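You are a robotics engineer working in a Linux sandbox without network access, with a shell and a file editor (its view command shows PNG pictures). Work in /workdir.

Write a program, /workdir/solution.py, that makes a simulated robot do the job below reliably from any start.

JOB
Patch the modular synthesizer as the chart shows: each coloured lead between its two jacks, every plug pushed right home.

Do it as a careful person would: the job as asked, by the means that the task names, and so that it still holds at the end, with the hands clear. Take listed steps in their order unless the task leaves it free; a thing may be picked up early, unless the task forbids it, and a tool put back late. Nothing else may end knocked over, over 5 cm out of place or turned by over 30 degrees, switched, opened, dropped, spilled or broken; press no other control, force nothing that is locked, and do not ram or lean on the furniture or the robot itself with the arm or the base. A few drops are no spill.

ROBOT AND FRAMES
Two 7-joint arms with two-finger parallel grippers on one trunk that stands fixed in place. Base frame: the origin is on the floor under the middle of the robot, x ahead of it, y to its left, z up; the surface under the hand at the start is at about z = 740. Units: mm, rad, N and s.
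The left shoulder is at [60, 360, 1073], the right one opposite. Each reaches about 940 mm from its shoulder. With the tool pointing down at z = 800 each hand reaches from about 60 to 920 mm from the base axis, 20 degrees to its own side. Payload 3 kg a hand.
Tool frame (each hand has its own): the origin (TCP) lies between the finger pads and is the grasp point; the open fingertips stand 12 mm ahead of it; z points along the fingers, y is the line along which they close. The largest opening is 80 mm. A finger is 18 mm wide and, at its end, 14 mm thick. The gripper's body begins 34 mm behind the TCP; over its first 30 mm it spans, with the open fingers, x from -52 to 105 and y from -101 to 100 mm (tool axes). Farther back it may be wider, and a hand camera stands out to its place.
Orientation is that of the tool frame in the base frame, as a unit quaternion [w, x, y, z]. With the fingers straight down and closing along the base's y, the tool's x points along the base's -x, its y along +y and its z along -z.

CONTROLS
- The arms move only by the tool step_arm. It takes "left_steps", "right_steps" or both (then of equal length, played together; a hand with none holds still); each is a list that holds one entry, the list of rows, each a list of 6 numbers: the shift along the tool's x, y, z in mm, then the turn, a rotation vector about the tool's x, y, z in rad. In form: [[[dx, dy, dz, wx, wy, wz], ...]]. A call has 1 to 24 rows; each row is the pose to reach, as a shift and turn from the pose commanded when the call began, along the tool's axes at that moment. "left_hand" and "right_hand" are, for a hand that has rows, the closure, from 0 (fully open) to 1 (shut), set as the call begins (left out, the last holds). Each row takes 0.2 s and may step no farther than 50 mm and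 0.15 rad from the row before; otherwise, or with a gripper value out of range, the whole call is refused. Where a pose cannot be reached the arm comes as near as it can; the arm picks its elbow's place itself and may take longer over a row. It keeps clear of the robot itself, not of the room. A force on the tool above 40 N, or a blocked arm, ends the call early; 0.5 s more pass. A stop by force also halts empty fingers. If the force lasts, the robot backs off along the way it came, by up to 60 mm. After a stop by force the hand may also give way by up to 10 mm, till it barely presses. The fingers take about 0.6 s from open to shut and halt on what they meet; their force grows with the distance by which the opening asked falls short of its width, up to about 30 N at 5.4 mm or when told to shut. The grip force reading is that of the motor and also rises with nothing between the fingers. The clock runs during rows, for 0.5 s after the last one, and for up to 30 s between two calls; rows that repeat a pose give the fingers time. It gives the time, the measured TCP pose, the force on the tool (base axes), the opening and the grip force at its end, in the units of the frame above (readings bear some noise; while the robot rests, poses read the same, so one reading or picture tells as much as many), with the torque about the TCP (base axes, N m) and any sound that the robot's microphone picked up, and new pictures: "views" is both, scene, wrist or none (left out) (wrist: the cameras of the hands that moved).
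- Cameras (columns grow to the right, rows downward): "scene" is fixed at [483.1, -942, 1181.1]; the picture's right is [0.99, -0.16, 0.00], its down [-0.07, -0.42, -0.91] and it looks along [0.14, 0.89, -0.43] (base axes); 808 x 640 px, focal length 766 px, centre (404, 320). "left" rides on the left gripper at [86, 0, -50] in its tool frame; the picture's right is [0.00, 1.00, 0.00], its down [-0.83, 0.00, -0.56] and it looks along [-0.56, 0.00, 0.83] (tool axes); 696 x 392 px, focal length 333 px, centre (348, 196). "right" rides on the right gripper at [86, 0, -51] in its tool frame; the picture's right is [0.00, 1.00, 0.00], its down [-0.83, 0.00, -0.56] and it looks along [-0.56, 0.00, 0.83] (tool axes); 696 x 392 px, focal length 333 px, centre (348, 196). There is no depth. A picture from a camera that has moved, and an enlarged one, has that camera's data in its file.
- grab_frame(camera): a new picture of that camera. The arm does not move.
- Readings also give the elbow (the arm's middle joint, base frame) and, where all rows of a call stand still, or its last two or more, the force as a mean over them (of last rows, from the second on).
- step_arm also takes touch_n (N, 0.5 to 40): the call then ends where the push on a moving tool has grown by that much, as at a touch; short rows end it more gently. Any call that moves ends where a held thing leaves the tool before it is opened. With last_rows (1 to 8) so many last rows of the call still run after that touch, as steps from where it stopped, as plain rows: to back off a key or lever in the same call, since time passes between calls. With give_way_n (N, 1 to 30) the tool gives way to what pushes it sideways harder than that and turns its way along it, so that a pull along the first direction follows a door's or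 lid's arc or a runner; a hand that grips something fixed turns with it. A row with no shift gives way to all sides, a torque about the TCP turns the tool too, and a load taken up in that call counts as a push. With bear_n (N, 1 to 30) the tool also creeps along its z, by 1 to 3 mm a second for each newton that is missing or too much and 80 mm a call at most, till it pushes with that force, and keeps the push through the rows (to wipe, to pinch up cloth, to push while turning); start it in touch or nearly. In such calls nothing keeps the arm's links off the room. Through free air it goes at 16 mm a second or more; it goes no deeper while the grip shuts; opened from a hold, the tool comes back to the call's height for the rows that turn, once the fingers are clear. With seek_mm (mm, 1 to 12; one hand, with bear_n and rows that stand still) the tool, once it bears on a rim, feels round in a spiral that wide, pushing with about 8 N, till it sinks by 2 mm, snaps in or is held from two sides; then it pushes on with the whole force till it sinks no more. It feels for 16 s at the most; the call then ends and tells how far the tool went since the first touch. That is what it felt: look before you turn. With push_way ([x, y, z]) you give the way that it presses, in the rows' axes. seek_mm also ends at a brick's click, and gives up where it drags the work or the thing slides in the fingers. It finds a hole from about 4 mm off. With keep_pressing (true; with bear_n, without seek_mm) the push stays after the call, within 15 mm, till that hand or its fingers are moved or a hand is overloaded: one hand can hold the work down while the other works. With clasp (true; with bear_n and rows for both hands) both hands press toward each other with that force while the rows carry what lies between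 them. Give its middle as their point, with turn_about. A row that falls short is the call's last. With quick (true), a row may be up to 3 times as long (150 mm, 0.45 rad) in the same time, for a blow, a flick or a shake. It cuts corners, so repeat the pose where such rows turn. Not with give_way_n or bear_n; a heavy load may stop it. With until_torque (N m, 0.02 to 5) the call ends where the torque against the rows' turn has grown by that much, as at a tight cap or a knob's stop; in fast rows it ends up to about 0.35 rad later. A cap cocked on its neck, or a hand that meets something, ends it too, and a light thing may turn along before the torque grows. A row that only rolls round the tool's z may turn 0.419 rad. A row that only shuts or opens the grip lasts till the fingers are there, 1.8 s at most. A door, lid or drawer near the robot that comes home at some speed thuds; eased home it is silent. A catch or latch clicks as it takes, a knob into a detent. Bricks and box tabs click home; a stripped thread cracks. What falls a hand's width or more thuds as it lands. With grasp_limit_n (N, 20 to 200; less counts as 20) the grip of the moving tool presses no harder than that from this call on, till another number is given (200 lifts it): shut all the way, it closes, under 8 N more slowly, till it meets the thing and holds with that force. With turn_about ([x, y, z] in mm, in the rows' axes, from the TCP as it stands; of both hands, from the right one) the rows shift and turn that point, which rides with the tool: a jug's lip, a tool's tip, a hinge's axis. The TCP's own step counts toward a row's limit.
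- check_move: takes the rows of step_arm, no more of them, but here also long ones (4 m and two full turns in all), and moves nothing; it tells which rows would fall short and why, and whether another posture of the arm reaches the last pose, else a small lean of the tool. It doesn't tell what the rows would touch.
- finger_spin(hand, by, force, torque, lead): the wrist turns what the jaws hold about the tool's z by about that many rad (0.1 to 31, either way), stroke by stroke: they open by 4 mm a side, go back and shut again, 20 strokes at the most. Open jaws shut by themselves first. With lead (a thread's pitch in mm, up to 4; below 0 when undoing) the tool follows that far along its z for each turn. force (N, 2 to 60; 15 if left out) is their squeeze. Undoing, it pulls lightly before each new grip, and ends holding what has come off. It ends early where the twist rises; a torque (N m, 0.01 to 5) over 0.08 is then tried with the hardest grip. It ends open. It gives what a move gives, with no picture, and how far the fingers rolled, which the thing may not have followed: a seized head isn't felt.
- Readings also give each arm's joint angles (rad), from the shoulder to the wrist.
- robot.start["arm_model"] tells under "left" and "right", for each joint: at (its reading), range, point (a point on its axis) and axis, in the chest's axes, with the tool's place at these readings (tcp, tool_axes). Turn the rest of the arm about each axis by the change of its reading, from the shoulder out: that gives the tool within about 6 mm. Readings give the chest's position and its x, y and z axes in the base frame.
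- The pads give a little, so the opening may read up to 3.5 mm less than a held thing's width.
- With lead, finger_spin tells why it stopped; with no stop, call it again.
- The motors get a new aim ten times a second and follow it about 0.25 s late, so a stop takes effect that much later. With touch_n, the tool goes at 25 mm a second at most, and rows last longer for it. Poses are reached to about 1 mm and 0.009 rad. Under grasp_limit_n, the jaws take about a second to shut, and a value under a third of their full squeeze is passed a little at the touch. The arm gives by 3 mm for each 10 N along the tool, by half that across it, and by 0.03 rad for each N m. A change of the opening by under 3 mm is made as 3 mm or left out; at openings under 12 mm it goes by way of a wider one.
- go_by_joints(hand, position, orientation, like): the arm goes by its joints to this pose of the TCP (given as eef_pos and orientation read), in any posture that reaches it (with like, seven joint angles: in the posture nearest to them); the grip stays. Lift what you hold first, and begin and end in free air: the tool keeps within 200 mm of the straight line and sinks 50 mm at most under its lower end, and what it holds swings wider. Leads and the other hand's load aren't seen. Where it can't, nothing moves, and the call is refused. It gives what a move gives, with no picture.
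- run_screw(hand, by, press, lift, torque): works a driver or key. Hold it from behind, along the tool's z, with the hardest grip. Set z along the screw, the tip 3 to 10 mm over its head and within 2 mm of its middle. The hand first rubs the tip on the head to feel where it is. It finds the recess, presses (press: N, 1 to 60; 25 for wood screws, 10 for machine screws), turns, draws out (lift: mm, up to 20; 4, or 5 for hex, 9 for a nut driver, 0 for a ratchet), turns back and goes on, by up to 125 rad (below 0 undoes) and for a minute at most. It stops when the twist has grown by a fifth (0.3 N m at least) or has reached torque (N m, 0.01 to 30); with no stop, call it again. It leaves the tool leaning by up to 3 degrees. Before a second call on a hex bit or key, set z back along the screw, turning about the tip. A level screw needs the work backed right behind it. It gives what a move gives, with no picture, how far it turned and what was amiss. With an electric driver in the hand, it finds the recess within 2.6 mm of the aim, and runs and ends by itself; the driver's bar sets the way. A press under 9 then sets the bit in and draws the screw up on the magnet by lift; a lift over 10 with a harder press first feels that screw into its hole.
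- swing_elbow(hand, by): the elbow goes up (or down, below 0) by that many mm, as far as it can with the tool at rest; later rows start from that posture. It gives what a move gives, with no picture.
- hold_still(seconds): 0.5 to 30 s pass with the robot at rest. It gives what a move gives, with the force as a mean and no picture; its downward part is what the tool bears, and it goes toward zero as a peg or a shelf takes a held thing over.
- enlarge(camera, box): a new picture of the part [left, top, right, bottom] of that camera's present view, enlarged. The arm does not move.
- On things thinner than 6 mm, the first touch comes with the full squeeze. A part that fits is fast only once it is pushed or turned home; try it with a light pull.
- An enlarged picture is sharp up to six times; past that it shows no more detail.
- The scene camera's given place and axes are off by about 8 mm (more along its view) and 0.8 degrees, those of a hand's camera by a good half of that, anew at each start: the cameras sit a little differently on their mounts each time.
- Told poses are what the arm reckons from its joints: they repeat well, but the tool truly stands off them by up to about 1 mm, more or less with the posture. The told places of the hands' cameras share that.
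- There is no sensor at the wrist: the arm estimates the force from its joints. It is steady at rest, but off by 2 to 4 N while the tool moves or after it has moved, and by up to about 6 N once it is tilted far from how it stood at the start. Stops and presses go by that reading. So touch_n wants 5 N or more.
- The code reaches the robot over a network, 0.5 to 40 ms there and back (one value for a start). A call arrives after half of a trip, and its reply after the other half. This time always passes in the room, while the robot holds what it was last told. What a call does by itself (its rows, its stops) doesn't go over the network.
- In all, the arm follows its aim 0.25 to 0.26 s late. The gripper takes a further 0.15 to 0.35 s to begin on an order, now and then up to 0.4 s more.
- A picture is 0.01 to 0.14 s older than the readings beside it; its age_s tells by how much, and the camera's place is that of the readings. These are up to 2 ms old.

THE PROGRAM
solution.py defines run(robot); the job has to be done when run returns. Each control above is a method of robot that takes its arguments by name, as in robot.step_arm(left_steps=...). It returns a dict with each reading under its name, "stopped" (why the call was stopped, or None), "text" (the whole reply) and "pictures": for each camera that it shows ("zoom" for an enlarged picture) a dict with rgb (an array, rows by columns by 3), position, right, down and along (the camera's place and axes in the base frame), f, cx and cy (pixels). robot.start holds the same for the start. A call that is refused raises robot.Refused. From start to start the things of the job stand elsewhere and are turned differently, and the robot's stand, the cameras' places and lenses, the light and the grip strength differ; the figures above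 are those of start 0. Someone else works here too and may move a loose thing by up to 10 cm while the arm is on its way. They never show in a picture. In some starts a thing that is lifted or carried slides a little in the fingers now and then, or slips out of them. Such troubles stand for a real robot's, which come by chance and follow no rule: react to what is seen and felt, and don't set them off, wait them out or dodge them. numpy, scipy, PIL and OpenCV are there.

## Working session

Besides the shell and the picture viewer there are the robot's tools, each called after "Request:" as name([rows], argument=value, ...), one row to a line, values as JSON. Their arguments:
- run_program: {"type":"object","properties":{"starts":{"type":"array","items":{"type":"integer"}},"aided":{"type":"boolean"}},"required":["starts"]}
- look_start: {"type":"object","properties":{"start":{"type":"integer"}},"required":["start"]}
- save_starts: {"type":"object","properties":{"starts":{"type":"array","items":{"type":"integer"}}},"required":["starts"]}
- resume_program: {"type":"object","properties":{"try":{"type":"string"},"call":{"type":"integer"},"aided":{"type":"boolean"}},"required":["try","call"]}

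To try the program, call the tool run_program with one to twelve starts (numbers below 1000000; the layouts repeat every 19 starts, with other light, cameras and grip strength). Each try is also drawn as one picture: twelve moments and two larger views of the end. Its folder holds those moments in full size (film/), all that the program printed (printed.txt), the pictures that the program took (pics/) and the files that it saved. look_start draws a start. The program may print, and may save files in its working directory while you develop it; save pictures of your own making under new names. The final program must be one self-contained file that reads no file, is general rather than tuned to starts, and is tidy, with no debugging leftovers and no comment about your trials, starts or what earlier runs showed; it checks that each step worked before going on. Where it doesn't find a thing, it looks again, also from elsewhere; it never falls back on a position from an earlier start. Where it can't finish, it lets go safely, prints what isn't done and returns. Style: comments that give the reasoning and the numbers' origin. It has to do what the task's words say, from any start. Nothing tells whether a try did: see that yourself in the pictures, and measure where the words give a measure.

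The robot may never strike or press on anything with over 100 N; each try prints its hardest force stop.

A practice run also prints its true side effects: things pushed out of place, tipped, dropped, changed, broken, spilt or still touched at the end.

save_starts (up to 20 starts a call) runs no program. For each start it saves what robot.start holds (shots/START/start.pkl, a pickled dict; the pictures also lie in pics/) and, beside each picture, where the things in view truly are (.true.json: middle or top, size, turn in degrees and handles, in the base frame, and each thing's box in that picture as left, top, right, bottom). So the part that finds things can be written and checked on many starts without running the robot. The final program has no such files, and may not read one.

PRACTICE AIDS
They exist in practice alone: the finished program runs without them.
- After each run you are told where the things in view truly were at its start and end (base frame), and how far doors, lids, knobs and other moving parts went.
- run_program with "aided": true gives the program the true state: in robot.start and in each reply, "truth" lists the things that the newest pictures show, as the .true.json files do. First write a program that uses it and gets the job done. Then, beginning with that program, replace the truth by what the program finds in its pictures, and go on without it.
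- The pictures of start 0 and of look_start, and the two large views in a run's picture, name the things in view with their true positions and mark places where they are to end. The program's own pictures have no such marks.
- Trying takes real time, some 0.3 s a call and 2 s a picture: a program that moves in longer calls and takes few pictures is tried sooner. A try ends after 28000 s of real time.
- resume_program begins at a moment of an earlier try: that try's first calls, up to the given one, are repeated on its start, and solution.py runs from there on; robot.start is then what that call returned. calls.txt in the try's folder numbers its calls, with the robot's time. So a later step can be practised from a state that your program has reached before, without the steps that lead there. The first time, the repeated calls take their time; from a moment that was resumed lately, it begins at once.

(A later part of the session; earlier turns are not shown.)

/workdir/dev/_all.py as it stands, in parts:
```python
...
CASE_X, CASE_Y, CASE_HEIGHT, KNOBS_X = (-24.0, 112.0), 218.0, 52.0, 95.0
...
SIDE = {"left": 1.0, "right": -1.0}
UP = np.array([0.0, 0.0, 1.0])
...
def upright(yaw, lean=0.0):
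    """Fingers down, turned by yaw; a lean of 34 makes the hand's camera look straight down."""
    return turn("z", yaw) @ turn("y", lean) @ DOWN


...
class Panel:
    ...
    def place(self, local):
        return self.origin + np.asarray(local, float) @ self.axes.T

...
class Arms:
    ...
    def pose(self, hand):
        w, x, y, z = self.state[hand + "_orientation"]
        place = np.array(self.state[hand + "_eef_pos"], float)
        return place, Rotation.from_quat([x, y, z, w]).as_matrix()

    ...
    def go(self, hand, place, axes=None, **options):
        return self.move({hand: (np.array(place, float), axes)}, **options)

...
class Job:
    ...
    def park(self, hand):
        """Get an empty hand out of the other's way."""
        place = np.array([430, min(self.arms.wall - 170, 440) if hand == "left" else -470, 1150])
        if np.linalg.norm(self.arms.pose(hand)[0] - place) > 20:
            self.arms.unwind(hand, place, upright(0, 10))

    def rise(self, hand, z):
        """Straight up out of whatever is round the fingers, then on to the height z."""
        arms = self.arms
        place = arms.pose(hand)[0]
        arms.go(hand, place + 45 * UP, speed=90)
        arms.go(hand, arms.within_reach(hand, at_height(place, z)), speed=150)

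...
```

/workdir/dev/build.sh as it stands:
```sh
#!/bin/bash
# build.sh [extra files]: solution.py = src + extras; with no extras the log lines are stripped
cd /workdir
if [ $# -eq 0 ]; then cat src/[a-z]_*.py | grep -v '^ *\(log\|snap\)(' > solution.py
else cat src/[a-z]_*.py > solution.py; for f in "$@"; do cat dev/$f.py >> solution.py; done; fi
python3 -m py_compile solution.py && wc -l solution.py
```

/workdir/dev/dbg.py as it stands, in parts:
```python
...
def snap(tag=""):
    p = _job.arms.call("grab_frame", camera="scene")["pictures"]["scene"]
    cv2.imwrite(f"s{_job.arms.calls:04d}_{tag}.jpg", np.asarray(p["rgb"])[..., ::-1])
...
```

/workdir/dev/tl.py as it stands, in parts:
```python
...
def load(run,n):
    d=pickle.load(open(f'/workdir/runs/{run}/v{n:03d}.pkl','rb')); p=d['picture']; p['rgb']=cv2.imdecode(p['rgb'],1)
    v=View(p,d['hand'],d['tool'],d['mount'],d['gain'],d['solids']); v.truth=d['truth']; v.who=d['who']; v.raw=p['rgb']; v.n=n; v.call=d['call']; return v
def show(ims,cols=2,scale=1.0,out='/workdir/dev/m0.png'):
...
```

```bash
cd /workdir; sed -n 430,850p src/h_job.py
```

```text
        return self.arms.within_reach(hand, (max(place[0], 420), y, self.panel.table + HANG))

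    def lift(self, hand):
        """Lift a lead till it hangs free, and bring it in front of the case."""
        place = self.above(hand, self.arms.pose(hand)[0])
        front = np.clip(self.panel.jacks[:, 0].min() - 100, TABLE_FRONT, place[0])
        for goal in (place, (front, *place[1:])):
            if np.linalg.norm(self.arms.pose(hand)[0] - goal) > 10:
                self.arms.go(hand, goal, speed=150)

    def put_down(self, hand, place, axes):
        """Take what the hand holds to this place on the table, and let go of it there."""
        arms, table = self.arms, self.panel.table
        arms.go(hand, at_height(place, min(arms.pose(hand)[0][2], table + 65)), axes, speed=130)
        arms.go(hand, at_height(place, table + 16), speed=25, touch_n=6)
        arms.grip(hand, 30)
        self.holder = None
        if arms.pose(hand)[0][2] > table + 25:
            # The plug stands between the fingers. Going straight up, they could hook its cord.
            place = place - [50, 0, 0]
            arms.go(hand, at_height(place, table + 45), speed=80, opening=60)
        arms.go(hand, at_height(place, table + 220))

    def lay_out(self, hand, colour):
        """Lay the lead across the free table in front of the case, its far plug toward a giver."""
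        xs = np.maximum(self.panel.jacks[:, 0].min() - [160, 130, 190, 220], TABLE_FRONT + 70)
        lines = [np.linspace([x, -80 * SIDE[hand], 0], [x, 220 * SIDE[hand], 0], 16) for x in xs]
        line = max(lines, key=lambda line: self.scene.room(colour, line))
        if SIDE[hand] * self.panel.jacks[list(self.chart[colour]), 1].sum() < 0:
            line = line[::-1]  # this hand will be the giver
        self.arms.unwind(hand, at_height(line[0], self.panel.table + HANG), upright(0))
        self.put_down(hand, line[-1], upright(0))

    def drag_out(self, colour, grasp):
        """Lay the loose plug of a lead whose other plug is in where a giver gets it."""
        laid = grasp.moved_to(self.landing(colour, self.anchor(colour), grasp), 0)
        self.arms.go(grasp.hand, grasp.place + 55 * UP, speed=100)
        self.put_down(grasp.hand, laid.place, laid.axes)

    def along_case(self, colour):
        """The sleeve of a loose plug that lies close in front of the case, in the panel's axes."""
        for plug in self.scene.plugs(colour):
            x, y, z = sleeve = self.panel.local(plug.front - (BODY + SLEEVE / 2) * plug.way)
            if z < 0 and -80 < x - CASE_X[0] < 0 and abs(y) < CASE_Y + 40:
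                return sleeve
        return None

    def rake(self, colour, sleeve):
        """Sweep a plug away from the case with shut fingers, where open ones have no room."""
        arms, panel = self.arms, self.panel
        # They come down behind the nearest stretch of the lead that is 40 mm off the case.
        points = np.vstack([panel.local(self.scene.on_table[colour]), [sleeve] * 10])
        too_near = np.maximum(points[:, 0] - CASE_X[0] + 40, 0)
        costs = np.linalg.norm(points - sleeve, axis=1) + 9 * too_near
        x, y, _ = np.median(points[np.argsort(costs)[:10]], axis=0)
        start = panel.place([min(x + 20, CASE_X[0] - 24), y, FINGERTIP + 2 - CASE_HEIGHT])
        end = panel.place([CASE_X[0] - 115, sleeve[1], 0])
        # Leaning back, the gripper's body stays off the case and its camera off the table.
        hand, axes = "left" if start[1] > 0 else "right", upright(panel.yaw, -15)
        self.park(OTHER[hand])
        arms.go(hand, start + [-20, 0, 170], axes, opening=0)
        arms.go(hand, start + 70 * UP, speed=90)
        arms.touch_down(hand, start)
        arms.go(hand, arms.pose(hand)[0] - 20 * panel.axes[:, 0], speed=25, touch_n=9)
        arms.go(hand, at_height(end, arms.pose(hand)[0][2] + 0.5), speed=25, touch_n=9)
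        arms.go(hand, arms.pose(hand)[0] + [10, 0, 10], speed=40)
        self.rise(hand, panel.z + 195)

    # ------------------------------------------------------------------------ handing over

    def hand_over(self, giver, colour):
        """The other hand takes the plug from behind. Returns its pose in that hand."""
        arms, inserter, anchor = self.arms, OTHER[giver], self.anchor(colour)
        if anchor is None:
            point = np.array([min(self.panel.origin[0] - 130, 540), 0.0, self.panel.table + HANG])
        else:
            # In front of the plug that is in, and near enough for the cord to stay slack.
            point = self.panel.place([-115, JACK_XY[anchor, 1] + 40 * SIDE[giver], 140])
            point[1] = SIDE[giver] * min(SIDE[giver] * point[1], 100)
            arms.go(giver, arms.pose(giver)[0] + [15, 0, 130], speed=150)
        outward = SIDE[giver] * unit(np.cross(UP, point))  # square to the way from the trunk
        sine, cosine = np.sin(np.radians(OFFER_TILT)), np.cos(np.radians(OFFER_TILT))
        way, normal = outward * sine - UP * cosine, outward * cosine + UP * sine
        offer = np.stack([way, np.cross(way, normal), -normal], 1)
        take = np.stack([normal, np.cross(way, normal), way], 1) @ turn("y", TAKE_LEAN)
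        meant = np.array([GIVER_COVER - 9, 0, FINGERTIP - BODY_RADIUS])  # its front, in the giver
        arms.unwind(giver, point - offer @ meant, offer)
        offered = arms.pose(giver)
        expected = Plug(meant, [1, 0, 0]).carried_by(offered)

        # Two views with one orientation: what is left of the mount's error then nearly cancels.
        views = []
        for side in (-100, 100):
            place = expected.front + take @ [0, side * np.sign(take[0, 1]), -125]
            arms.go(inserter, place, take, opening=32)
            views.append(arms.look(inserter, expected.middle, 90))

        def doubts(plug):  # the jaws centre the plug; it can only slide or swing between them
            seen = plug.seen_from(offered)
            return [*(seen.front - meant) / [8, 2.5, 4], *seen.way[1:] / [0.05, 0.25]]

        guesses = [Plug(meant + [slid, 0, 0], [1, 0, swung]).carried_by(offered)
                   for slid in (0, 5, -5) for swung in (0, 0.25)]
        plug = max((fit_plug(views, colour, guess, doubts, 5.0) for guess in guesses),
                   key=lambda plug: plug.match)
        cover = plug.seen_from(offered).front[0] + 9
        log("    offered", round(plug.match, 2), plug.seen_from(offered).front, plug.seen_from(offered).way * 57)
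        if plug.match < 0.5 or cover > 14.5 or plug.way @ way < np.cos(np.radians(20)):
            raise Trouble(f"the {colour} plug does not sit right in the {giver} hand")

        # The pads then touch the body from 5 mm ahead of the TCP, 7 mm to either side.
        back = max(cover, GIVER_COVER) + FINGER_GAP + 7
        place = plug.front - back * plug.way - 5 * take[:, 2]
        arms.go(inserter, place - 45 * way + 15 * normal)  # from above: the cord droops below
        arms.go(inserter, place - 8 * way + 3 * normal, speed=60)
        arms.go(inserter, place, speed=20, touch_n=8)
        held = plug.seen_from(arms.pose(inserter))
        width = arms.grip(inserter, 0)
        if not 8.5 < width < 12.0 or held.front[2] > 31:
            arms.grip(inserter, 32)
            arms.go(inserter, place - 100 * way)
            raise Trouble(f"the {inserter} hand did not get the {colour} plug")
        self.holder = inserter
        arms.grip(giver, 30)
        arms.go(giver, arms.pose(giver)[0] + 100 * normal + 50 * way, speed=120)
        self.park(giver)
        return Plug(held.front * [1, 0, 1], held.way * [1, 0, 1])

    # ------------------------------------------------------------------------ plugging in

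    def trail(self, hand, colour, jack, held):
        """Bring the first plug over its jack so that the second lies down where a giver gets it."""
        arms, target = self.arms, self.panel.jacks[jack]
        aim = wrap(heading(self.landing(colour, jack).front - target) - 180)
        aim = np.clip(aim - stray(hand, self.curl[colour]), -50, 50)
        twist = -SIDE[hand] * 180 + aim + 15 * (self.whim(colour) - self.whim(colour))
        way, axes = level(180 + aim), self.insertion_axes(hand, jack, twist, held.way)
        if axes is None:
            raise Trouble(f"the {hand} hand can't reach the {colour} jack")
        # Set down farther out than the cord reaches, the second plug is dragged the last bit.
        for ahead in range(290, 190, -10):
            start = at_height(target + ahead * way, self.panel.table + HANG)
            if (start[0] > TABLE_FRONT and start[1] < arms.wall - 170
                    and SIDE[hand] * start[1] > -170 and arms.spare_reach(hand, start, axes) > 0):
                break
        arms.go(hand, start, axes, speed=150)
        arms.go(hand, start - 60 * UP - 10 * way, speed=100)
        arms.go(hand, start - 170 * UP - 120 * way, speed=110)
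        return axes

    def see_held(self, view, colour, held):
        """The plug's pose in the hand. The jaws centre it; it can only slide or swing in them."""
        def doubts(plug):
            seen = plug.seen_from(view.tool)
            shift = seen.middle - held.middle
            slid = shift @ held.way
            return [slid / 4, *(shift - slid * held.way) / 0.7, *(seen.way - held.way) / 0.05]

        guesses = [Plug(held.front + slid * held.way, held.way) for slid in (0, 4, -4)]
        fits = [fit_plug([view], colour, guess.carried_by(view.tool), doubts) for guess in guesses]
        plug = max(fits, key=lambda plug: plug.match)
        if plug.match < 0.4 and self.arms.opening(view.hand) < 8:
            raise Trouble(f"the {colour} plug is no longer in the hand")
        return plug.seen_from(view.tool) if plug.match > 0.4 else held

    def see_jack(self, view, jack):
        """The jack's place by its own ring, else by the rings round it, else by the panel's fit."""
        jacks = self.panel.jacks
        offsets = {index: view.on_plane(pixel, self.panel.z) - jacks[index]
                   for index, pixel in zip(*sight_jacks(view, self.panel))
                   if index not in self.seated}
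        return jacks[jack] + offsets.get(jack, np.median(list(offsets.values()) or [0.0], axis=0))

    def insert(self, hand, colour, jack, held, axes):
        """Put the held plug's pin on the jack by sight, let it find the hole, and push it home."""
        arms = self.arms
        over = 70 * UP - axes @ held.tip  # the pin then passes over the plugs that are in
        arms.go(hand, self.panel.jacks[jack] + over, axes, speed=110)
        panel, self.panel = self.panel, track_panel([arms.look(hand)], self.panel, self.plan)
        target, snaps = self.panel.jacks[jack], arms.count("snap")
        if self.panel is not panel:
            arms.go(hand, target + over, speed=80)
        for attempt in range(3):
            arms.go(hand, target + 16 * UP - axes @ held.tip, axes, speed=80)
            view = arms.look(hand, target + 15 * UP, 130)
            held, target = self.see_held(view, colour, held), self.see_jack(view, jack)
            now = arms.pose(hand)[1]
            arms.go(hand, target + 3 * UP - now @ held.tip, speed=40)
            arms.call("step_arm", **{hand + "_steps": [[[0.0] * 6] * 4]}, bear_n=12,
                      seek_mm=4 + attempt, push_way=(-UP @ now).tolist())
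            view = arms.look(hand, target + 10 * UP, 80)
            held = self.see_held(view, colour, held)
            miss = held.carried_by(view.tool).tip - target
            log("    insert", colour, jack, "snap", arms.count("snap") > snaps, "proud", round(miss[2] + PIN, 2), "off", miss, "match", round(held.match, 2))
            in_hole = -PIN - 4 < miss[2] < -2.5 and np.hypot(*miss[:2]) < 4
            if in_hole or arms.count("snap") > snaps:
                break
            # A pin that seems to be down in the bare panel has swung aside in the fingers.
            if attempt == 2 or miss[2] < -2.5:
                arms.go(hand, arms.pose(hand)[0] + 70 * UP, speed=80)
                raise Trouble(f"the {colour} plug did not go into its jack")
        proud = np.clip(miss[2] + PIN, 0, PIN)
        force = HOME_FORCE if arms.count("snap") > snaps else 24  # all that the pads pass on
        arms.press(hand, force, proud + 3, arms.force(hand))
        arms.grip(hand, 19)
        self.holder = None
        self.seated.add(jack)
        self.relaid = 0
        log("NOTE pressed", arms.count("snap") > snaps)
        if arms.count("snap") == snaps:
            self.doubt = True
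            self.press_home(hand, target, min(proud, 5))
        self.rise(hand, self.panel.z + 195)

    def press_home(self, hand, jack_place, proud):
        """Push on a standing plug's shoulder, fingers shut round its sleeve: that can't slide."""
        arms = self.arms
        axes = upright(heading(-arms.pose(hand)[1][:, 0]))
        place = jack_place + (max(proud, 0) + BODY + FINGERTIP + 1.5) * UP
        arms.go(hand, place, axes, speed=60, opening=19)
        unloaded = arms.force(hand)
        arms.grip(hand, 0)
        arms.press(hand, 30, proud + 6, unloaded)
        arms.grip(hand, 19)
        log("NOTE home", arms.heard[-1:])

    def reach_over(self, jack):
        """Bring the nearer hand over a plug that is in, fingers open. Returns it and its axes."""
        arms, target = self.arms, self.panel.jacks[jack]
        hand = "left" if target[1] > 0 else "right"
        axes = self.insertion_axes(hand, jack, -SIDE[hand] * 180, turn("y", -TAKE_LEAN)[:, 2])
        if axes is None:
            raise Trouble("no hand reaches the jack")
        self.park(OTHER[hand])
        arms.go(hand, target + [-30, 0, 170], axes, opening=22)
        arms.go(hand, target + 75 * UP - 5 * axes[:, 2], speed=100)
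        return hand, axes

    def unplug(self, colour, jack):
        """Pull a lead's one plug out again and lift it. Returns the hand and the plug in it."""
        arms, target = self.arms, self.panel.jacks[jack]
        hand, axes = self.reach_over(jack)
        place = target + (GIVER_COVER + FINGER_GAP + 7) * UP - 5 * axes[:, 2]
        arms.go(hand, place, speed=25, touch_n=10)
        held = Plug(target, -UP).seen_from(arms.pose(hand))
        self.doubt = True  # till it is known whether the plug is in or out
        if not 8.5 < arms.grip(hand, 0) < 12.5:
            raise Trouble(f"the {colour} plug could not be gripped in its jack")
        # With more than this, the pads slide off the plug and the case begins to lift.
        if arms.go(hand, place + 30 * UP, speed=15, touch_n=16) or arms.opening(hand) < 8.5:
            self.tight.add(jack)
            raise Trouble(f"the {colour} plug sits too tight to be pulled out")
        self.holder, self.doubt = hand, False
        self.seated.discard(jack)
        self.lift(hand)
        return hand, held

    def check_plugs(self):
        """Look at the plugs that are in: from behind, where no cord hangs, then from the front.

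        One that is out is to be done again, one that stands proud is pressed home.
        """
        unsure = {jack: colour for colour, pair in self.chart.items()
                  for jack in pair if jack in self.seated}
        proud, places, shown = {}, {}, dict.fromkeys(unsure, 0.0)
        for pose in (((50, 150, 130), 180, 5), ((-50, 150, 130), 0, 0), ((20, 200, 130), 110, 5)):
            for view in self.look_from(*pose, self.panel) if unsure else ():
                for jack in [jack for jack in unsure if SIDE[view.hand] * JACK_XY[jack, 1] > -30]:
                    colour, place = unsure[jack], self.see_jack(view, jack)
                    close = self.arms.look(view.hand, place + 15 * UP, 90)
                    plug = fit_standing(close, colour, place)
                    axis = place + np.arange(4.0, BODY)[:, None] * UP
                    shown[jack] = max(shown[jack], close.sample(close.mask(colour), axis).mean())
                    log("    check", jack, colour, round(plug.match, 2), plug.front - place, round(shown[jack], 2))
                    if plug.match > 0.6:
                        proud[jack], places[jack] = plug.front[2] - self.panel.z, place
                        del unsure[jack]
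        out = {jack for jack in unsure if shown[jack] < 0.4}
        self.seated -= out
        self.doubt = False
        loose = [jack for jack in proud if proud[jack] > 2.0]
        for jack in loose:
            hand = self.reach_over(jack)[0]
            self.press_home(hand, places[jack], proud[jack])
            self.rise(hand, self.panel.z + 195)
        self.checked = not out and not loose

    # ------------------------------------------------------------------------ the whole

    def advance(self, colours):
        """One round: plug one plug in, or lay one lead where that will be possible."""
        begun = [colour for colour in colours if self.anchor(colour) is not None]
        colours = begun[:1] or colours
        self.survey(colours)
        colour, grasp, jack = self.choose(colours)
        self.colour, anchor = colour, self.anchor(colour)
        self.tries[colour] += 1
        log("ROUND", colour, "anchor", anchor, "jack", jack, grasp and (grasp.hand, grasp.point, round(heading(grasp.way)), grasp.skew, bool(grasp.plug)), "pinned", self.pinned(colour))
        sleeve = self.along_case(colour)
        if grasp is None and sleeve is not None and (self.relaid < 3 or anchor in self.tight):
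            self.relaid += 1
            return self.rake(colour, sleeve)
        if grasp is None and (anchor is None or anchor in self.tight):
            raise Trouble(f"the {colour} lead lies nowhere that a hand can take it")
        if grasp is None:
            # The loose plug is out of reach: begin the lead again, every other time from scratch.
            jack, anchor = anchor, None
            hand, held = self.unplug(colour, jack)
            self.unplugged[colour] += 1
            if self.unplugged[colour] % 2 == 0:
                return self.lay_out(hand, colour)
        else:
            if anchor is None and jack is not None:
                self.curl[colour] = self.scene.curl(colour, grasp.plug)
            grasp = self.pick(colour, grasp)
            if jack is None:
                self.relaid += 1
                if anchor is None:
                    return self.lay_out(grasp.hand, colour)
                return self.drag_out(colour, grasp)
            hand, held = OTHER[grasp.hand], self.hand_over(grasp.hand, colour)
        if anchor is None:
            axes = self.trail(hand, colour, jack, held)
        else:
            axes = self.insertion_axes(hand, jack, self.cord_heading(hand, jack, anchor), held.way)
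            if axes is None:
                raise Trouble(f"the {hand} hand can't reach the {colour} jack")
        self.insert(hand, colour, jack, held, axes)

    def withdraw(self, hand):
        """Put down what the hand holds, or just open it, and get it up and out of the way."""
        arms = self.arms
        place, axes = arms.pose(hand)
        if hand == self.holder and arms.opening(hand) > 0.7:
            anchor = self.anchor(self.colour)
            if anchor is None and self.colour in self.freed:
                self.lift(hand)
                self.lay_out(hand, self.colour)
            elif anchor is None:  # still caught under the case, which any pull would drag along
                self.put_down(hand, place, axes)
            elif hand == self.grasp.hand:  # back the way it came, which untwists the cord
                if place[2] > self.grasp.place[2] + 130:
                    arms.unwind(hand, self.grasp.place + 130 * UP, self.grasp.axes)
                self.put_down(hand, self.grasp.place, self.grasp.axes)
            else:
                arms.go(hand, at_height(place, max(place[2], self.panel.z + 110)), speed=80)
                ahead = -self.panel.axes[:, 0]
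                arms.unwind(hand, self.panel.jacks[anchor] + 140 * ahead + 110 * UP, upright(0))
                self.put_down(hand, self.panel.jacks[anchor] + 205 * ahead, upright(0))
        elif place[2] < 1130:
            if arms.opening(hand) > 0.7:
                arms.grip(hand, max(arms.opening(hand), 20))
            back = place - 50 * axes[:, 2]
            with contextlib.suppress(Trouble):  # at the end of its reach it falls short
                arms.go(hand, back, speed=80)
            arms.go(hand, arms.within_reach(hand, at_height(back, max(place[2] + 30, 1000))))
        self.park(hand)

    def recover(self):
        """Free both hands and park them: the empty one first, as it may be in the other's way."""
        for hand in sorted(HANDS, key=lambda hand: hand == self.holder):
            for _ in range(3):
                try:
                    self.withdraw(hand)
                    break
                except (Trouble, self.arms.robot.Refused) as trouble:
                    log("TROUBLE in recovery", trouble)
                    print(f"While freeing the {hand} hand, {trouble}.")
                    self.holder = None if hand == self.holder else self.holder
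        self.holder = None

    def left_to_do(self):
        return [colour for colour in self.chart if self.open_jacks(colour)]

    def attempt(self, step, *arguments):
        """Do a step and return True, or else say what went wrong and free the hands."""
        try:
            step(*arguments)
            return True
        except (Trouble, self.arms.robot.Refused) as trouble:
            log("TROUBLE", trouble)
            snap("trouble")
            print(f"Trying anew, as {trouble}.")
            self.recover()
            return False

    def patch(self):
        """Work through the leads, and stop once a look at all plugs finds nothing to put right."""
        for _ in range(ROUNDS):
            colours = [colour for colour in self.left_to_do()
                       if self.tries[colour] < TRIES_PER_LEAD]
            pops = self.arms.count("pop")
            if self.doubt or (not colours and not self.checked):
                self.attempt(self.check_plugs)
            elif not colours:
                return
            else:
                self.checked = False
                if self.attempt(self.advance, colours):
                    self.missed.clear()
            self.doubt |= self.arms.count("pop") > pops

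    def run(self):
        for step in (self.find_panel, self.find_chart):
            if not any(self.attempt(step) for _ in range(3)):
                print("Not done: no lead is patched.")
                return
        log("PANEL", self.panel.origin, self.panel.yaw, {h: (m[:3], np.degrees(m[3:])) for h, m in self.arms.mount.items()})
        self.patch()
        self.recover()
        log("WALL", self.arms.wall)
        if self.left_to_do():
            print(f"Not done: the {' and the '.join(self.left_to_do())} lead.")
        else:
            print("All leads are patched." if self.checked else "Not done: a plug may stand proud.")


def run(robot):
    Job(robot).run()
```

```bash
cd /workdir/dev; python3 -c "
from tl import *
show([load('026_start11',n) for n in range(4,10)],cols=2,scale=1.0)
"
```

```text
(no output)
```

View /workdir/dev/m0.png

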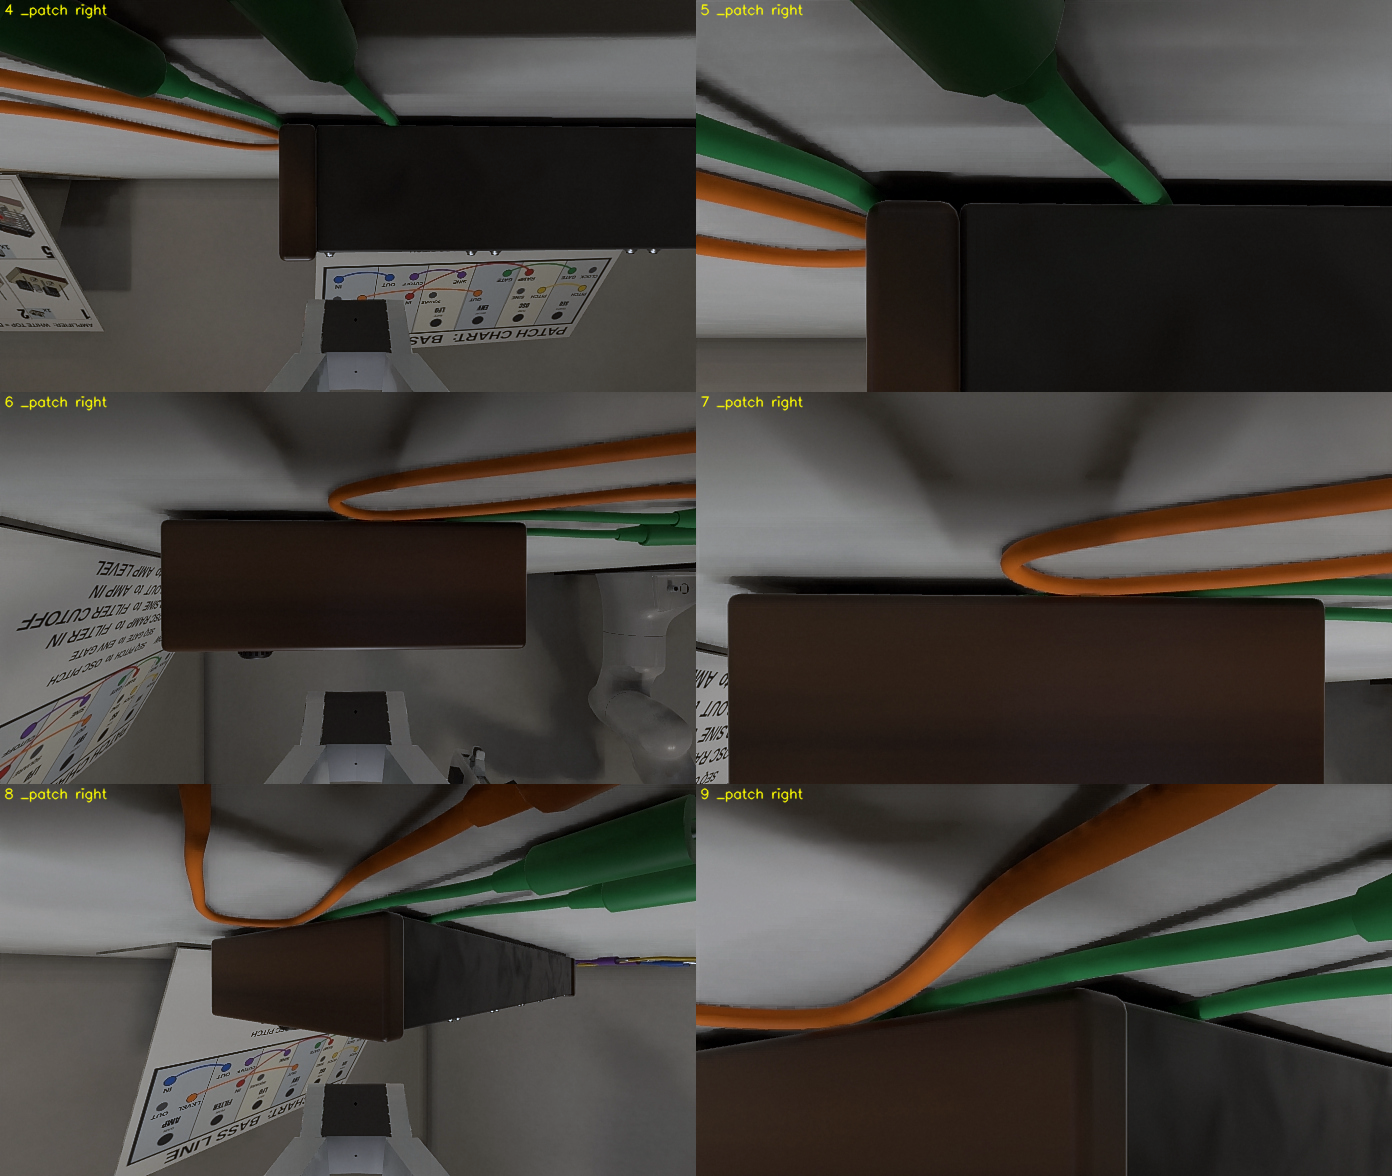

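```bash
cd /workdir/dev; python3 -c "
from tl import *
ims=[]
for n,(a,b) in ((5,(140,260)),(7,(150,260)),(9,(150,290))):
    v=load('026_start11',n); print(v.rgb.shape, v.place, v.f)
    im=(np.clip(v.raw/255.,0,1)**0.45*255)[a:b][::-1,::-1]
    ims.append(im)
show(ims,cols=1,scale=2.0)
"; cat ../runs/026_start11/printed.txt | head -30
```

```text
(392, 696, 3) [ 522.1  -261.3   770.81] 837.7
(392, 696, 3) [ 716.1  -423.01  769.62] 544.5
(392, 696, 3) [ 564.47 -388.31  770.11] 859.8
/workdir/runs/024_start11/state0024.pkl
seated 0
```

View /workdir/dev/m0.png

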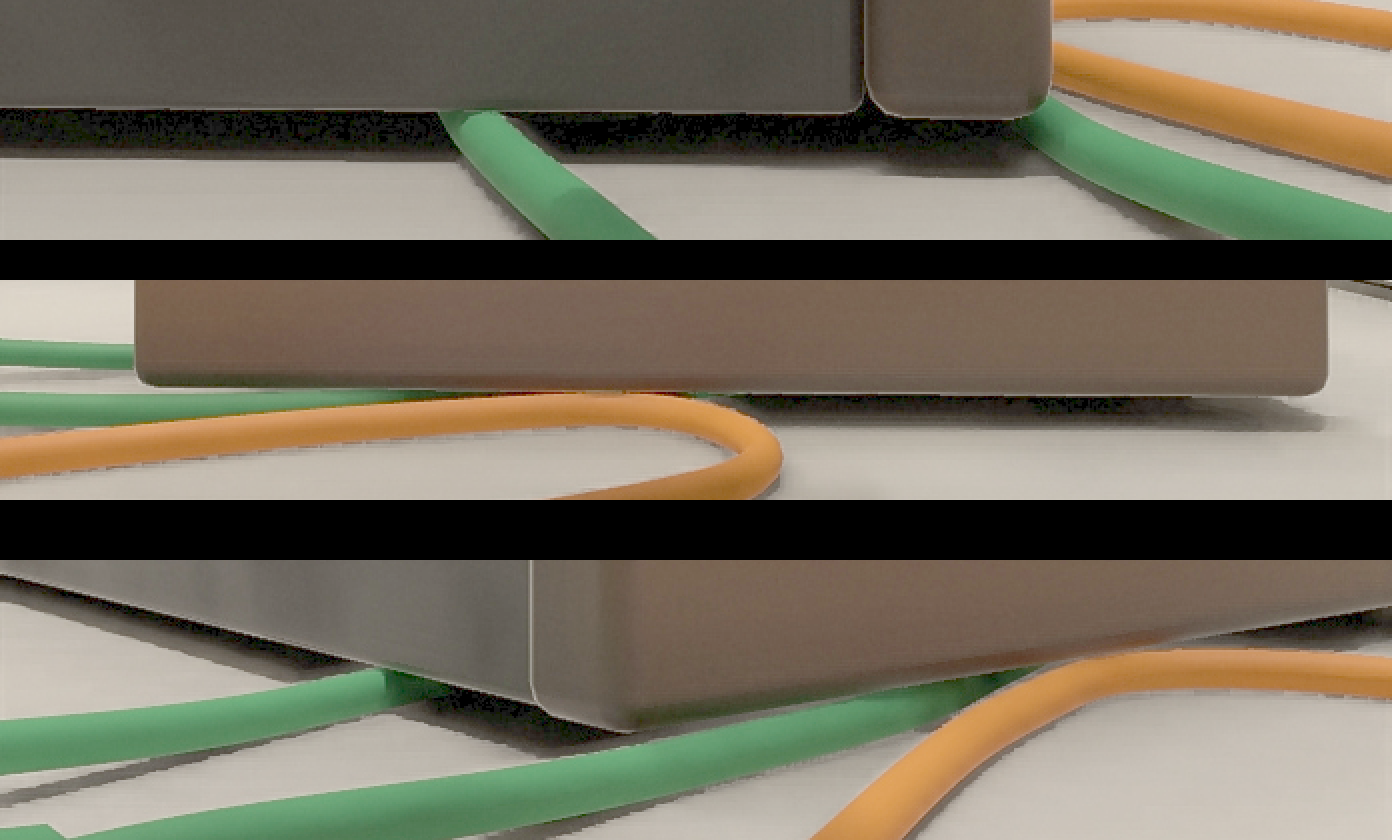

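```bash
cd /workdir; cat dev/x6.py dev/x7.py dev/dbg.py; cat src/c_panel.py | sed -n 1,60p; sed -n 1,60p runs/024_start11/log.txt | cut -c1-220
```

```text
def _run(robot):
    st = pickle.load(open(STATE, "rb"))
    start0 = pickle.load(open(START, "rb"))
    class Wrap:
        def __init__(s): s.start = start0; s.Refused = robot.Refused
        def __getattr__(s, n): return getattr(robot, n)
    job = Job(Wrap())
    job.arms.call("hold_still", seconds=0.5)
    for h in HANDS: job.arms.lens[h] = job.arms.look(h)
    job.panel = Panel(*st["panel"]); job.plan = st["plan"]; job.chart = st["chart"]; job.seated = st["seated"]; job.tries = st["tries"]
    job.freed = st["freed"]; job.arms.wall = st["wall"]; job.arms.mount = st["mount"]; job.arms.gain = st["gain"]
    if job.seated: job.scene = True
    job.patch()
MAX_ROUNDS = 4
for _n in ("insert", "rake", "drag_out"): _after(_n)
_run0 = _run
def _run(robot):
    """finds the saved state that belongs to the moment from which this try resumes"""
    global STATE, START
    import glob, re
    for f in glob.glob("/workdir/runs/02[4-9]_start*/log.txt") + glob.glob("/workdir/runs/03?_start*/log.txt"):
        d = f[:-8]
        if "PANEL" not in open(f).read(): continue
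        t = None
        for l in open(f):
            m = re.match(r"    c\d+ t=([\d.]+) \w+ ([LR]) p=\[([^]]*)\]", l)
            if m: t, h, p = float(m[1]), {"L": "left", "R": "right"}[m[2]], np.array(m[3].split(), float)
            m = re.match(r"== round \d+ after call (\d+)", l)
            if m and abs(t - robot.start["time_s"]) < 6 and np.abs(p - robot.start[h + "_eef_pos"]).max() < 0.35:
                STATE, START = f"{d}/state{int(m[1]):04d}.pkl", f"/workdir/shots/{int(d.split('start')[1]) % 19}/start.pkl"
    print(STATE)
    _run0(robot)


# ============================================================================ development only
import pickle, time, traceback
np.set_printoptions(precision=1, suppress=True, linewidth=250, legacy="1.25")
_count = itertools.count()
_view, _call, _run = Arms.view, Arms.call, run
_log = open("log.txt", "w")
def log(*a): print(*a, file=_log, flush=True)
def _dbg_view(self, hand, picture):
    v = _view(self, hand, picture)
    v.n = next(_count)
    p = dict(picture); p["rgb"] = cv2.imencode(".jpg", np.asarray(p["rgb"]), [cv2.IMWRITE_JPEG_QUALITY, 98, cv2.IMWRITE_JPEG_SAMPLING_FACTOR, cv2.IMWRITE_JPEG_SAMPLING_FACTOR_444])[1]
    who = [f.name for f in traceback.extract_stack()[:-1] if f.name not in ("look", "enlarge", "<listcomp>", "look_from")][-1]
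    job = globals().get("_job")
    pickle.dump(dict(picture=p, hand=hand, tool=v.tool, mount=self.mount[hand], gain=self.gain[hand], solids=v.solids,
                     panel=job and job.panel and (job.panel.origin, job.panel.yaw), colour=job and job.colour,
                     truth=self.state.get("truth"), who=who, call=getattr(self, "calls", 0)), open(f"v{v.n:03d}.pkl", "wb"))
    log(f"    v{v.n:03d} {hand} {who} f={v.f:.0f}")
    return v
def _dbg_call(self, control, **kw):
    self.calls = getattr(self, "calls", 0) + 1
    r = _call(self, control, **kw)
    if control not in ("grab_frame", "enlarge"):
        who = [f.name for f in traceback.extract_stack()[:-1] if f.name not in ("go", "move", "step", "grip", "by_joints")][-1]
        opts = {k: (round(v, 2) if isinstance(v, float) else v) for k, v in kw.items() if not k.endswith("_steps") and k not in ("push_way", "like", "position", "orientation")}
        heard = [l for l in r["text"].split("\n") if l.startswith("heard") or "since the first touch" in l]
        for h in HANDS:
            if h + "_steps" in kw or kw.get("hand") == h:
                log(f"    c{self.calls} t={r['time_s']} {who} {h[0].upper()} p={np.array(r[h+'_eef_pos'])} F={np.array(r[h+'_wrist_force'])} op={r[h+'_opening']}"
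                    f" q={np.array(r[h+'_joint angles'])} ey={r[h+'_elbow'][1]:.0f} {opts or ''} {heard or ''} {(r['stopped'] or '')[:130]}")
    return r
Arms.view, Arms.call = _dbg_view, _dbg_call
def snap(tag=""):
    p = _job.arms.call("grab_frame", camera="scene")["pictures"]["scene"]
    cv2.imwrite(f"s{_job.arms.calls:04d}_{tag}.jpg", np.asarray(p["rgb"])[..., ::-1])
def _after(name):
    f = getattr(Job, name)
    def g(self, *a, **k):
        r = f(self, *a, **k); snap(name); return r
    g.__name__ = name; setattr(Job, name, g)
_advance = Job.advance
class _Stop(BaseException): pass
def _dbg_advance(self, colours):
    self.rounds = getattr(self, "rounds", 0) + 1
    if self.rounds > MAX_ROUNDS: raise _Stop()
    pickle.dump(dict(panel=(self.panel.origin, self.panel.yaw), plan=self.plan, wall=self.arms.wall, chart=self.chart, seated=self.seated, tries=self.tries, freed=self.freed, mount=self.arms.mount, gain=self.arms.gain),
                open(f"state{self.arms.calls:04d}.pkl", "wb"))
    log(f"== round {self.rounds} after call {self.arms.calls}, real {time.time() - _t0:.0f} s, cpu {time.process_time():.0f} s, seated {sorted(self.seated)}")
    return _advance(self, colours)
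Job.advance = _dbg_advance
_init = Job.__init__
def _dbg_init(self, robot):
    global _job
    _init(self, robot); _job = self
Job.__init__ = _dbg_init
MAX_ROUNDS = 99
def run(robot):
    global _t0
    _t0 = time.time()
    try:
        _run(robot)
    except _Stop:
        pass
    except BaseException:
        log(traceback.format_exc()); print("CRASH", traceback.format_exc()[-300:])
    log("END seated", sorted(_job.seated), f"real {time.time() - _t0:.0f} s")
    print("seated", len(_job.seated))


# ---------------------------------------------------------------------------- the panel

class Panel:
    """Where the synthesizer stands: the middle of its front row of jacks, and its yaw."""

    def __init__(self, origin, yaw):
        self.origin, self.yaw = np.array(origin, float), float(yaw)
        self.axes = turn("z", yaw)
        self.z = self.origin[2]
        self.table = self.z - CASE_HEIGHT
        self.jacks = self.origin + JACK_XY @ self.axes[:, :2].T

    def local(self, points):
        return (np.asarray(points, float) - self.origin) @ self.axes

    def place(self, local):
        return self.origin + np.asarray(local, float) @ self.axes.T

    def distance(self, points):
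        """How far points are from the case, seen from above; below 0 inside it."""
        local = self.local(points)
        x = np.maximum(CASE_X[0] - local[..., 0], local[..., 0] - CASE_X[1])
        y = np.abs(local[..., 1]) - CASE_Y
        return np.hypot(np.maximum(x, 0), np.maximum(y, 0)) + np.minimum(np.maximum(x, y), 0)

    def floor(self, point):
        """The height of the top under a point."""
        return self.z if point[2] > self.z and self.distance(point) < 0 else self.table

    def in_work_area(self, points):
        """Which points are over the table, but not behind the case, where the chart stands."""
        local = self.local(points)
        behind = (local[..., 0] > CASE_X[1] + 20) & (np.abs(local[..., 1]) < CASE_Y + 20)
        return ~behind & (np.abs(points[..., 0] - 600) < 400) & (np.abs(points[..., 1]) < 570)


def find_rings(view, z, x_range, y_range):
    """The places on the plane z that are dark in a ring and brighter all round it."""
    points = grid(x_range, y_range, z)
    plan = cv2.GaussianBlur(view.sample(view.brightness(), points), (0, 0), 0.7)

    def shifted(offset):
        move = np.float32([[1, 0, -offset[1]], [0, 1, -offset[0]]])
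        return cv2.warpAffine(plan, move, plan.shape[::-1])

    steps = [shifted(way * (RING_RADIUS + 1.8)) - shifted(way * (RING_RADIUS - 1.6))
             for way in circle(10)]
    score = np.sort(steps, axis=0)[2] * view.inside(points, 8)  # a label may spoil two ways
    return points[(score > 0.07) & (score >= cv2.dilate(score, np.ones((13, 13))))]


def fit_ring(view, guess, share=0.7):
    """The middle of the ring near guess, from at least that share of its outer edge, or None."""
    ways, radii = circle(48), np.arange(3.6, 9.0, 0.1)
    brightness, coloured = view.brightness(), view.mask()
    middle = np.array(guess, float)
    for _ in range(3):
        points = middle + ways[:, None] * radii[:, None]
    v000 left __init__ f=333
    v001 right __init__ f=333
    c1 t=2.0 look_from L p=[ 679.9  200.9 1030.4] F=[ 0.5 -2.6  0.8] op=0.0 q=[0.2 0.8 0.1 0.9 0.1 2.  0.3] ey=307 {'left_hand': 1.0, 'right_hand': 1.0}  
    c1 t=2.0 look_from R p=[ 679.8 -200.5 1030.5] F=[ 1.5 -0.2 -0.9] op=0.0 q=[0.1 0.8 0.1 0.9 0.1 2.  0.3] ey=-309 {'left_hand': 1.0, 'right_hand': 1.0}  
    v002 left find_panel f=333
    v003 right find_panel f=333
    c4 t=6.2 look_from L p=[648.9  94.6 902.1] F=[1.1 0.2 0. ] op=0.0 q=[ 0.4  0.4  0.1  2.  -0.1  0.6  0.5] ey=280 {'left_hand': 1.0, 'right_hand': 1.0}  
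    c4 t=6.2 look_from R p=[ 633.3 -223.2  902.5] F=[1.4 1.4 0.3] op=0.0 q=[ 0.2  0.3  0.   2.2 -0.1  0.5  0.4] ey=-322 {'left_hand': 1.0, 'right_hand': 1.0}  
    v004 left find_panel f=333
    v005 right find_panel f=333
    c7 t=8.4 look_from R p=[ 681.6 -227.   922.1] F=[ 0.4  0.5 -0.7] op=0.0 q=[0.1 0.8 0.1 1.3 0.1 1.6 0.2] ey=-322 {'right_hand': 1.0}  
    v006 right find_panel f=333
    c9 t=12.0 look_from L p=[700.   93.7 911.5] F=[ 1.4 -0.4  0.1] op=0.0 q=[ 0.2  0.7  0.3  1.5 -0.4  1.1 -0.9] ey=281 {'left_hand': 1.0, 'right_hand': 1.0}  
    c9 t=12.0 look_from R p=[ 683.4 -226.4  911.1] F=[ 2.2 -0.2  1.5] op=0.0 q=[ 0.   0.5  0.3  1.8 -0.3  0.9 -1. ] ey=-335 {'left_hand': 1.0, 'right_hand': 1.0}  
    v007 left find_panel f=333
    v008 right find_panel f=333
    c12 t=15.6 look_from L p=[699.1  93.2 932.4] F=[1.1 0.8 1.2] op=0.0 q=[ 0.1  0.5  0.3  1.9 -1.   0.5 -1.9] ey=313 {'left_hand': 1.0, 'right_hand': 1.0}  
    c12 t=15.6 look_from R p=[ 682.3 -226.7  932. ] F=[ 1.9 -0.1  1. ] op=0.0 q=[-0.1  0.3  0.3  2.1 -1.   0.3 -1.9] ey=-352 {'left_hand': 1.0, 'right_hand': 1.0}  
    v009 left find_panel f=333
    v010 right find_panel f=333
    c15 t=17.7 look_from L p=[719.4 101.9 902.7] F=[ 1.4 -0.6  0.5] op=0.0 q=[-0.1  0.8  0.6  1.4 -0.4  1.1 -2.4] ey=331 {'left_hand': 1.0, 'right_hand': 1.0}  
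    c15 t=17.7 look_from R p=[ 702.  -236.7  902.5] F=[ 1.8 -0.6 -0.1] op=0.0 q=[-0.3  0.6  0.5  1.7 -0.3  1.  -2.5] ey=-388 {'left_hand': 1.0, 'right_hand': 1.0}  
    v011 left find_panel f=333
    v012 right find_panel f=333
    c18 t=25.8 look_from L p=[ 640.3   98.5 1042.1] F=[ 1.4 -0.6  0.5] op=0.0 q=[ 0.   0.2  0.4  1.9 -0.2  0.9 -1. ] ey=322 {'left_hand': 1.0, 'right_hand': 1.0}  
    c18 t=25.8 look_from R p=[ 622.8 -229.7 1042.1] F=[ 2.6 -0.9 -1. ] op=0.0 q=[-0.2  0.1  0.5  2.1 -0.1  0.8 -1.2] ey=-344 {'left_hand': 1.0, 'right_hand': 1.0}  
    c19 t=29.1 look_from L p=[ 561.    94.5 1182. ] F=[3.6 1.2 1.3] op=0.0 q=[ 0.1 -0.2  0.4  2.1 -0.1  0.9  0.4] ey=325 {'left_hand': 1.0, 'right_hand': 1.0}  
    c19 t=29.1 look_from R p=[ 543.8 -224.3 1182.7] F=[-0.1 -0.7 -0.1] op=0.0 q=[-0.3 -0.5  0.5  2.3  0.2  0.9  0.1] ey=-298 {'left_hand': 1.0, 'right_hand': 1.0}  
    v013 left find_chart f=333
    v014 right find_chart f=333
    v015 left find_chart f=835
    v016 left find_chart f=835
    v017 left find_chart f=835
PANEL [682.  -71.3 792.5] -3.012193685852115 {'left': (array([-2.9,  0.5,  7.8]), array([-0.3,  0.3,  0.3])), 'right': (array([-2.6, -1.2,  1. ]), array([ 0.3, -0.1,  0.3]))}
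== round 1 after call 24, real 59 s, cpu 8 s, seated []
    c25 t=32.5 look_from L p=[ 630.3  260.7 1049.9] F=[ 1.6 -2.1  0.6] op=0.0 q=[-0.   0.5  0.3  1.3 -0.   1.9  0.2] ey=350 {'left_hand': 1.0, 'right_hand': 1.0}  
    c25 t=32.5 look_from R p=[ 631.9 -260.1 1049.1] F=[ 1.7 -0.1 -1.5] op=0.0 q=[-0.2  0.6  0.5  1.3 -0.1  1.9  0.3] ey=-375 {'left_hand': 1.0, 'right_hand': 1.0}  
    v018 left survey f=333
    v019 right survey f=333
ROUND green anchor None jack 1 ('right', array([ 554.6, -271.3,  746. ]), -167, 0, True) pinned True
    c28 t=39.2 unwind L p=[ 430.5  372.1 1150.3] F=[ 1.5 -1.3  0.3] op=0.0 q=[-0.4 -0.5  0.3  2.3  0.1  1.5 -0.1] ey=312 {'hand': 'left'}  
    c29 t=41.5 pick R p=[ 553.5 -271.9  942.8] F=[ 2.8  0.1 -0.1] op=0.0 q=[-0.4  0.1  0.6  2.4 -0.   0.7 -0. ] ey=-353   
    c30 t=43.3 aim R p=[ 563.4 -305.3  822.5] F=[ 1.8 -0.2 -0.2] op=19.9 q=[-0.4  0.4  0.5  2.4 -0.4  0.5  0.1] ey=-398 {'right_hand': 0.74}  
    v020 right aim f=333
    c32 t=44.7 aim R p=[ 545.9 -236.9  822.4] F=[-0.6 -0.9 -0.5] op=19.9 q=[-0.3  0.4  0.5  2.4 -0.4  0.5  0.3] ey=-372 {'right_hand': 0.74}  
    v021 right aim f=333
    aimed (array([ 555. , -271.5,  745.5]), array([-55.4, -13.5,   1.1]), 0.94, False)
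    c34 t=46.8 straddle R p=[ 554.9 -271.6  797.7] F=[ 0.  -0.3  0.7] op=19.9 q=[-0.3  0.4  0.4  2.4 -0.4  0.4  0.3] ey=-387 {'right_hand': 0.74}  
    c35 t=48.2 straddle R p=[ 554.  -272.   767.4] F=[ 1.3  0.4 -0.2] op=19.9 q=[-0.2  0.5  0.3  2.3 -0.5  0.4  0.3] ey=-385   
    c36 t=49.9 touch_down R p=[ 554.4 -270.9  754.9] F=[1.5 0.  0.4] op=19.9 q=[-0.2  0.6  0.3  2.3 -0.5  0.3  0.3] ey=-384 {'touch_n': 6}  
    c37 t=51.8 touch_down R p=[ 555.1 -271.3  752.5] F=[1.9 0.3 0.4] op=19.9 q=[-0.2  0.6  0.3  2.3 -0.5  0.3  0.3] ey=-384 {'touch_n': 6}  stopped in row 7 (right hand): the force on the tool changed by as much as was a
    c38 t=53.1 pick R p=[ 555.1 -271.3  752.5] F=[1.8 0.1 0.4] op=10.3 q=[-0.2  0.6  0.3  2.3 -0.5  0.3  0.3] ey=-384 {'right_hand': 1.0}  
    c39 t=56.8 hold_case L p=[724.2   7.6 958. ] F=[ 1.3 -0.7  1.8] op=14.1 q=[ 0.2  0.8  0.5  1.2 -0.4  1.2  0.6] ey=270 {'left_hand': 0.82}  
    c40 t=59.6 hold_case L p=[750.8  -7.7 817.4] F=[2.1 0.1 0.8] op=14.1 q=[ 0.3  1.1  0.4  1.  -0.4  1.1  0.6] ey=241   
    c41 t=61.1 touch_down L p=[751.1  -6.3 806.4] F=[ 0.8 -0.8  0.1] op=14.1 q=[ 0.3  1.2  0.4  0.9 -0.4  1.1  0.6] ey=240 {'touch_n': 6}  
    c42 t=63.0 touch_down L p=[750.5  -6.4 803.3] F=[ 1.3 -0.4  0.4] op=14.1 q=[ 0.3  1.2  0.4  1.  -0.4  1.1  0.6] ey=242 {'touch_n': 6}  
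    c43 t=64.0 press L p=[750.2  -7.  802.9] F=[-1.4  1.   5.3] op=13.7 q=[ 0.3  1.2  0.4  1.  -0.4  1.1  0.6] ey=242   
    c44 t=64.9 press L p=[750.1  -7.4 802.9] F=[0.  0.4 9.1] op=14.1 q=[ 0.3  1.2  0.4  1.  -0.4  1.1  0.6] ey=241   
    c45 t=65.8 press L p=[750.1  -7.4 802.9] F=[-2.1  0.  12.3] op=14.1 q=[ 0.3  1.2  0.4  1.  -0.4  1.1  0.6] ey=241   
    c46 t=66.8 press L p=[750.1  -7.4 802.9] F=[-0.1  0.8 15. ] op=14.1 q=[ 0.3  1.2  0.4  1.  -0.4  1.1  0.6] ey=241   
```

```bash
cd /workdir; cat > dev/x8.py <<'E'
_patch0 = Job.patch
def _patch(self):
    arms, panel, hand = self.arms, self.panel, "right"
    self.park("left")
    axes = upright(panel.yaw - 90 * SIDE[hand])
    start = panel.place([44, SIDE[hand] * (CASE_Y + 17), 0])
    arms.go(hand, start + 150 * UP, axes, opening=0)
    arms.go(hand, start + 30 * UP, speed=90)
    arms.go(hand, start, speed=25, touch_n=8)
    snap("before")
    for k in range(1, 7):
        arms.go(hand, start - SIDE[hand] * 8.5 * k * panel.axes[:, 1], speed=15, touch_n=30)
    snap("after")
    arms.go(hand, arms.pose(hand)[0] + SIDE[hand] * 10 * panel.axes[:, 1], speed=30)
    self.rise(hand, panel.z + 195)
    global MAX_ROUNDS
    MAX_ROUNDS = 1
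    _patch0(self)
Job.patch = _patch
E
dev/build.sh dbg x6 x7 x8
```

```text
1966 solution.py
```

Request:
resume_program(try="024_start11", call=24)

```text
start 11: the program ran to its end; ended at 114 s after 53 calls; force stops 0; side effects: none; picture: runs/027_start11/film.png
truly, at the start (base frame, mm): blue patch lead middle [670.0, 377.0, 743.0]; blue plug middle [570.0, 378.0, 746.0], turned 100.0 degrees; blue plug middle [576.0, 341.0, 746.0], turned 100.0 degrees; yellow patch lead middle [622.0, 244.0, 746.0]; yellow plug middle [526.0, 258.0, 746.0], turned 88.0 degrees; yellow plug middle [525.0, 220.0, 746.0], turned 88.0 degrees; purple patch lead middle [713.0, 273.0, 743.0]; purple plug middle [620.0, 238.0, 746.0], turned 121.0 degrees; purple plug middle [640.0, 205.0, 746.0], turned 121.0 degrees; green patch lead middle [665.0, -265.0, 743.0]; green plug middle [565.0, -269.0, 746.0], turned 103.0 degrees; green plug middle [574.0, -306.0, 746.0], turned 103.0 degrees; orange patch lead middle [660.0, -329.0, 743.0]; orange plug middle [562.0, -350.0, 746.0], turned 113.0 degrees; orange plug middle [577.0, -385.0, 746.0], turned 113.0 degrees; red patch lead middle [579.0, -404.0, 743.0]
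truly, at the end (base frame, mm): blue patch lead middle [670.0, 377.0, 743.0]; blue plug middle [570.0, 378.0, 746.0], turned 100.0 degrees; blue plug middle [576.0, 341.0, 746.0], turned 100.0 degrees; yellow patch lead middle [622.0, 244.0, 746.0]; yellow plug middle [526.0, 258.0, 746.0], turned 88.0 degrees; yellow plug middle [525.0, 220.0, 746.0], turned 88.0 degrees; purple patch lead middle [713.0, 273.0, 743.0]; purple plug middle [620.0, 238.0, 746.0], turned 121.0 degrees; purple plug middle [640.0, 205.0, 746.0], turned 121.0 degrees; green patch lead middle [665.0, -248.0, 743.0]; green plug middle [578.0, -258.0, 746.0], turned 124.0 degrees; green plug middle [575.0, -305.0, 746.0], turned 106.0 degrees; orange patch lead middle [660.0, -329.0, 743.0]; orange plug middle [562.0, -350.0, 746.0], turned 113.0 degrees; orange plug middle [577.0, -385.0, 746.0], turned 113.0 degrees; red patch lead middle [579.0, -404.0, 743.0]
/workdir/runs/024_start11/state0024.pkl
Trying anew, as a move was stopped in row 5 (right hand): the held thing left the tool; the commanded pose is now the measured one.
seated 0
```

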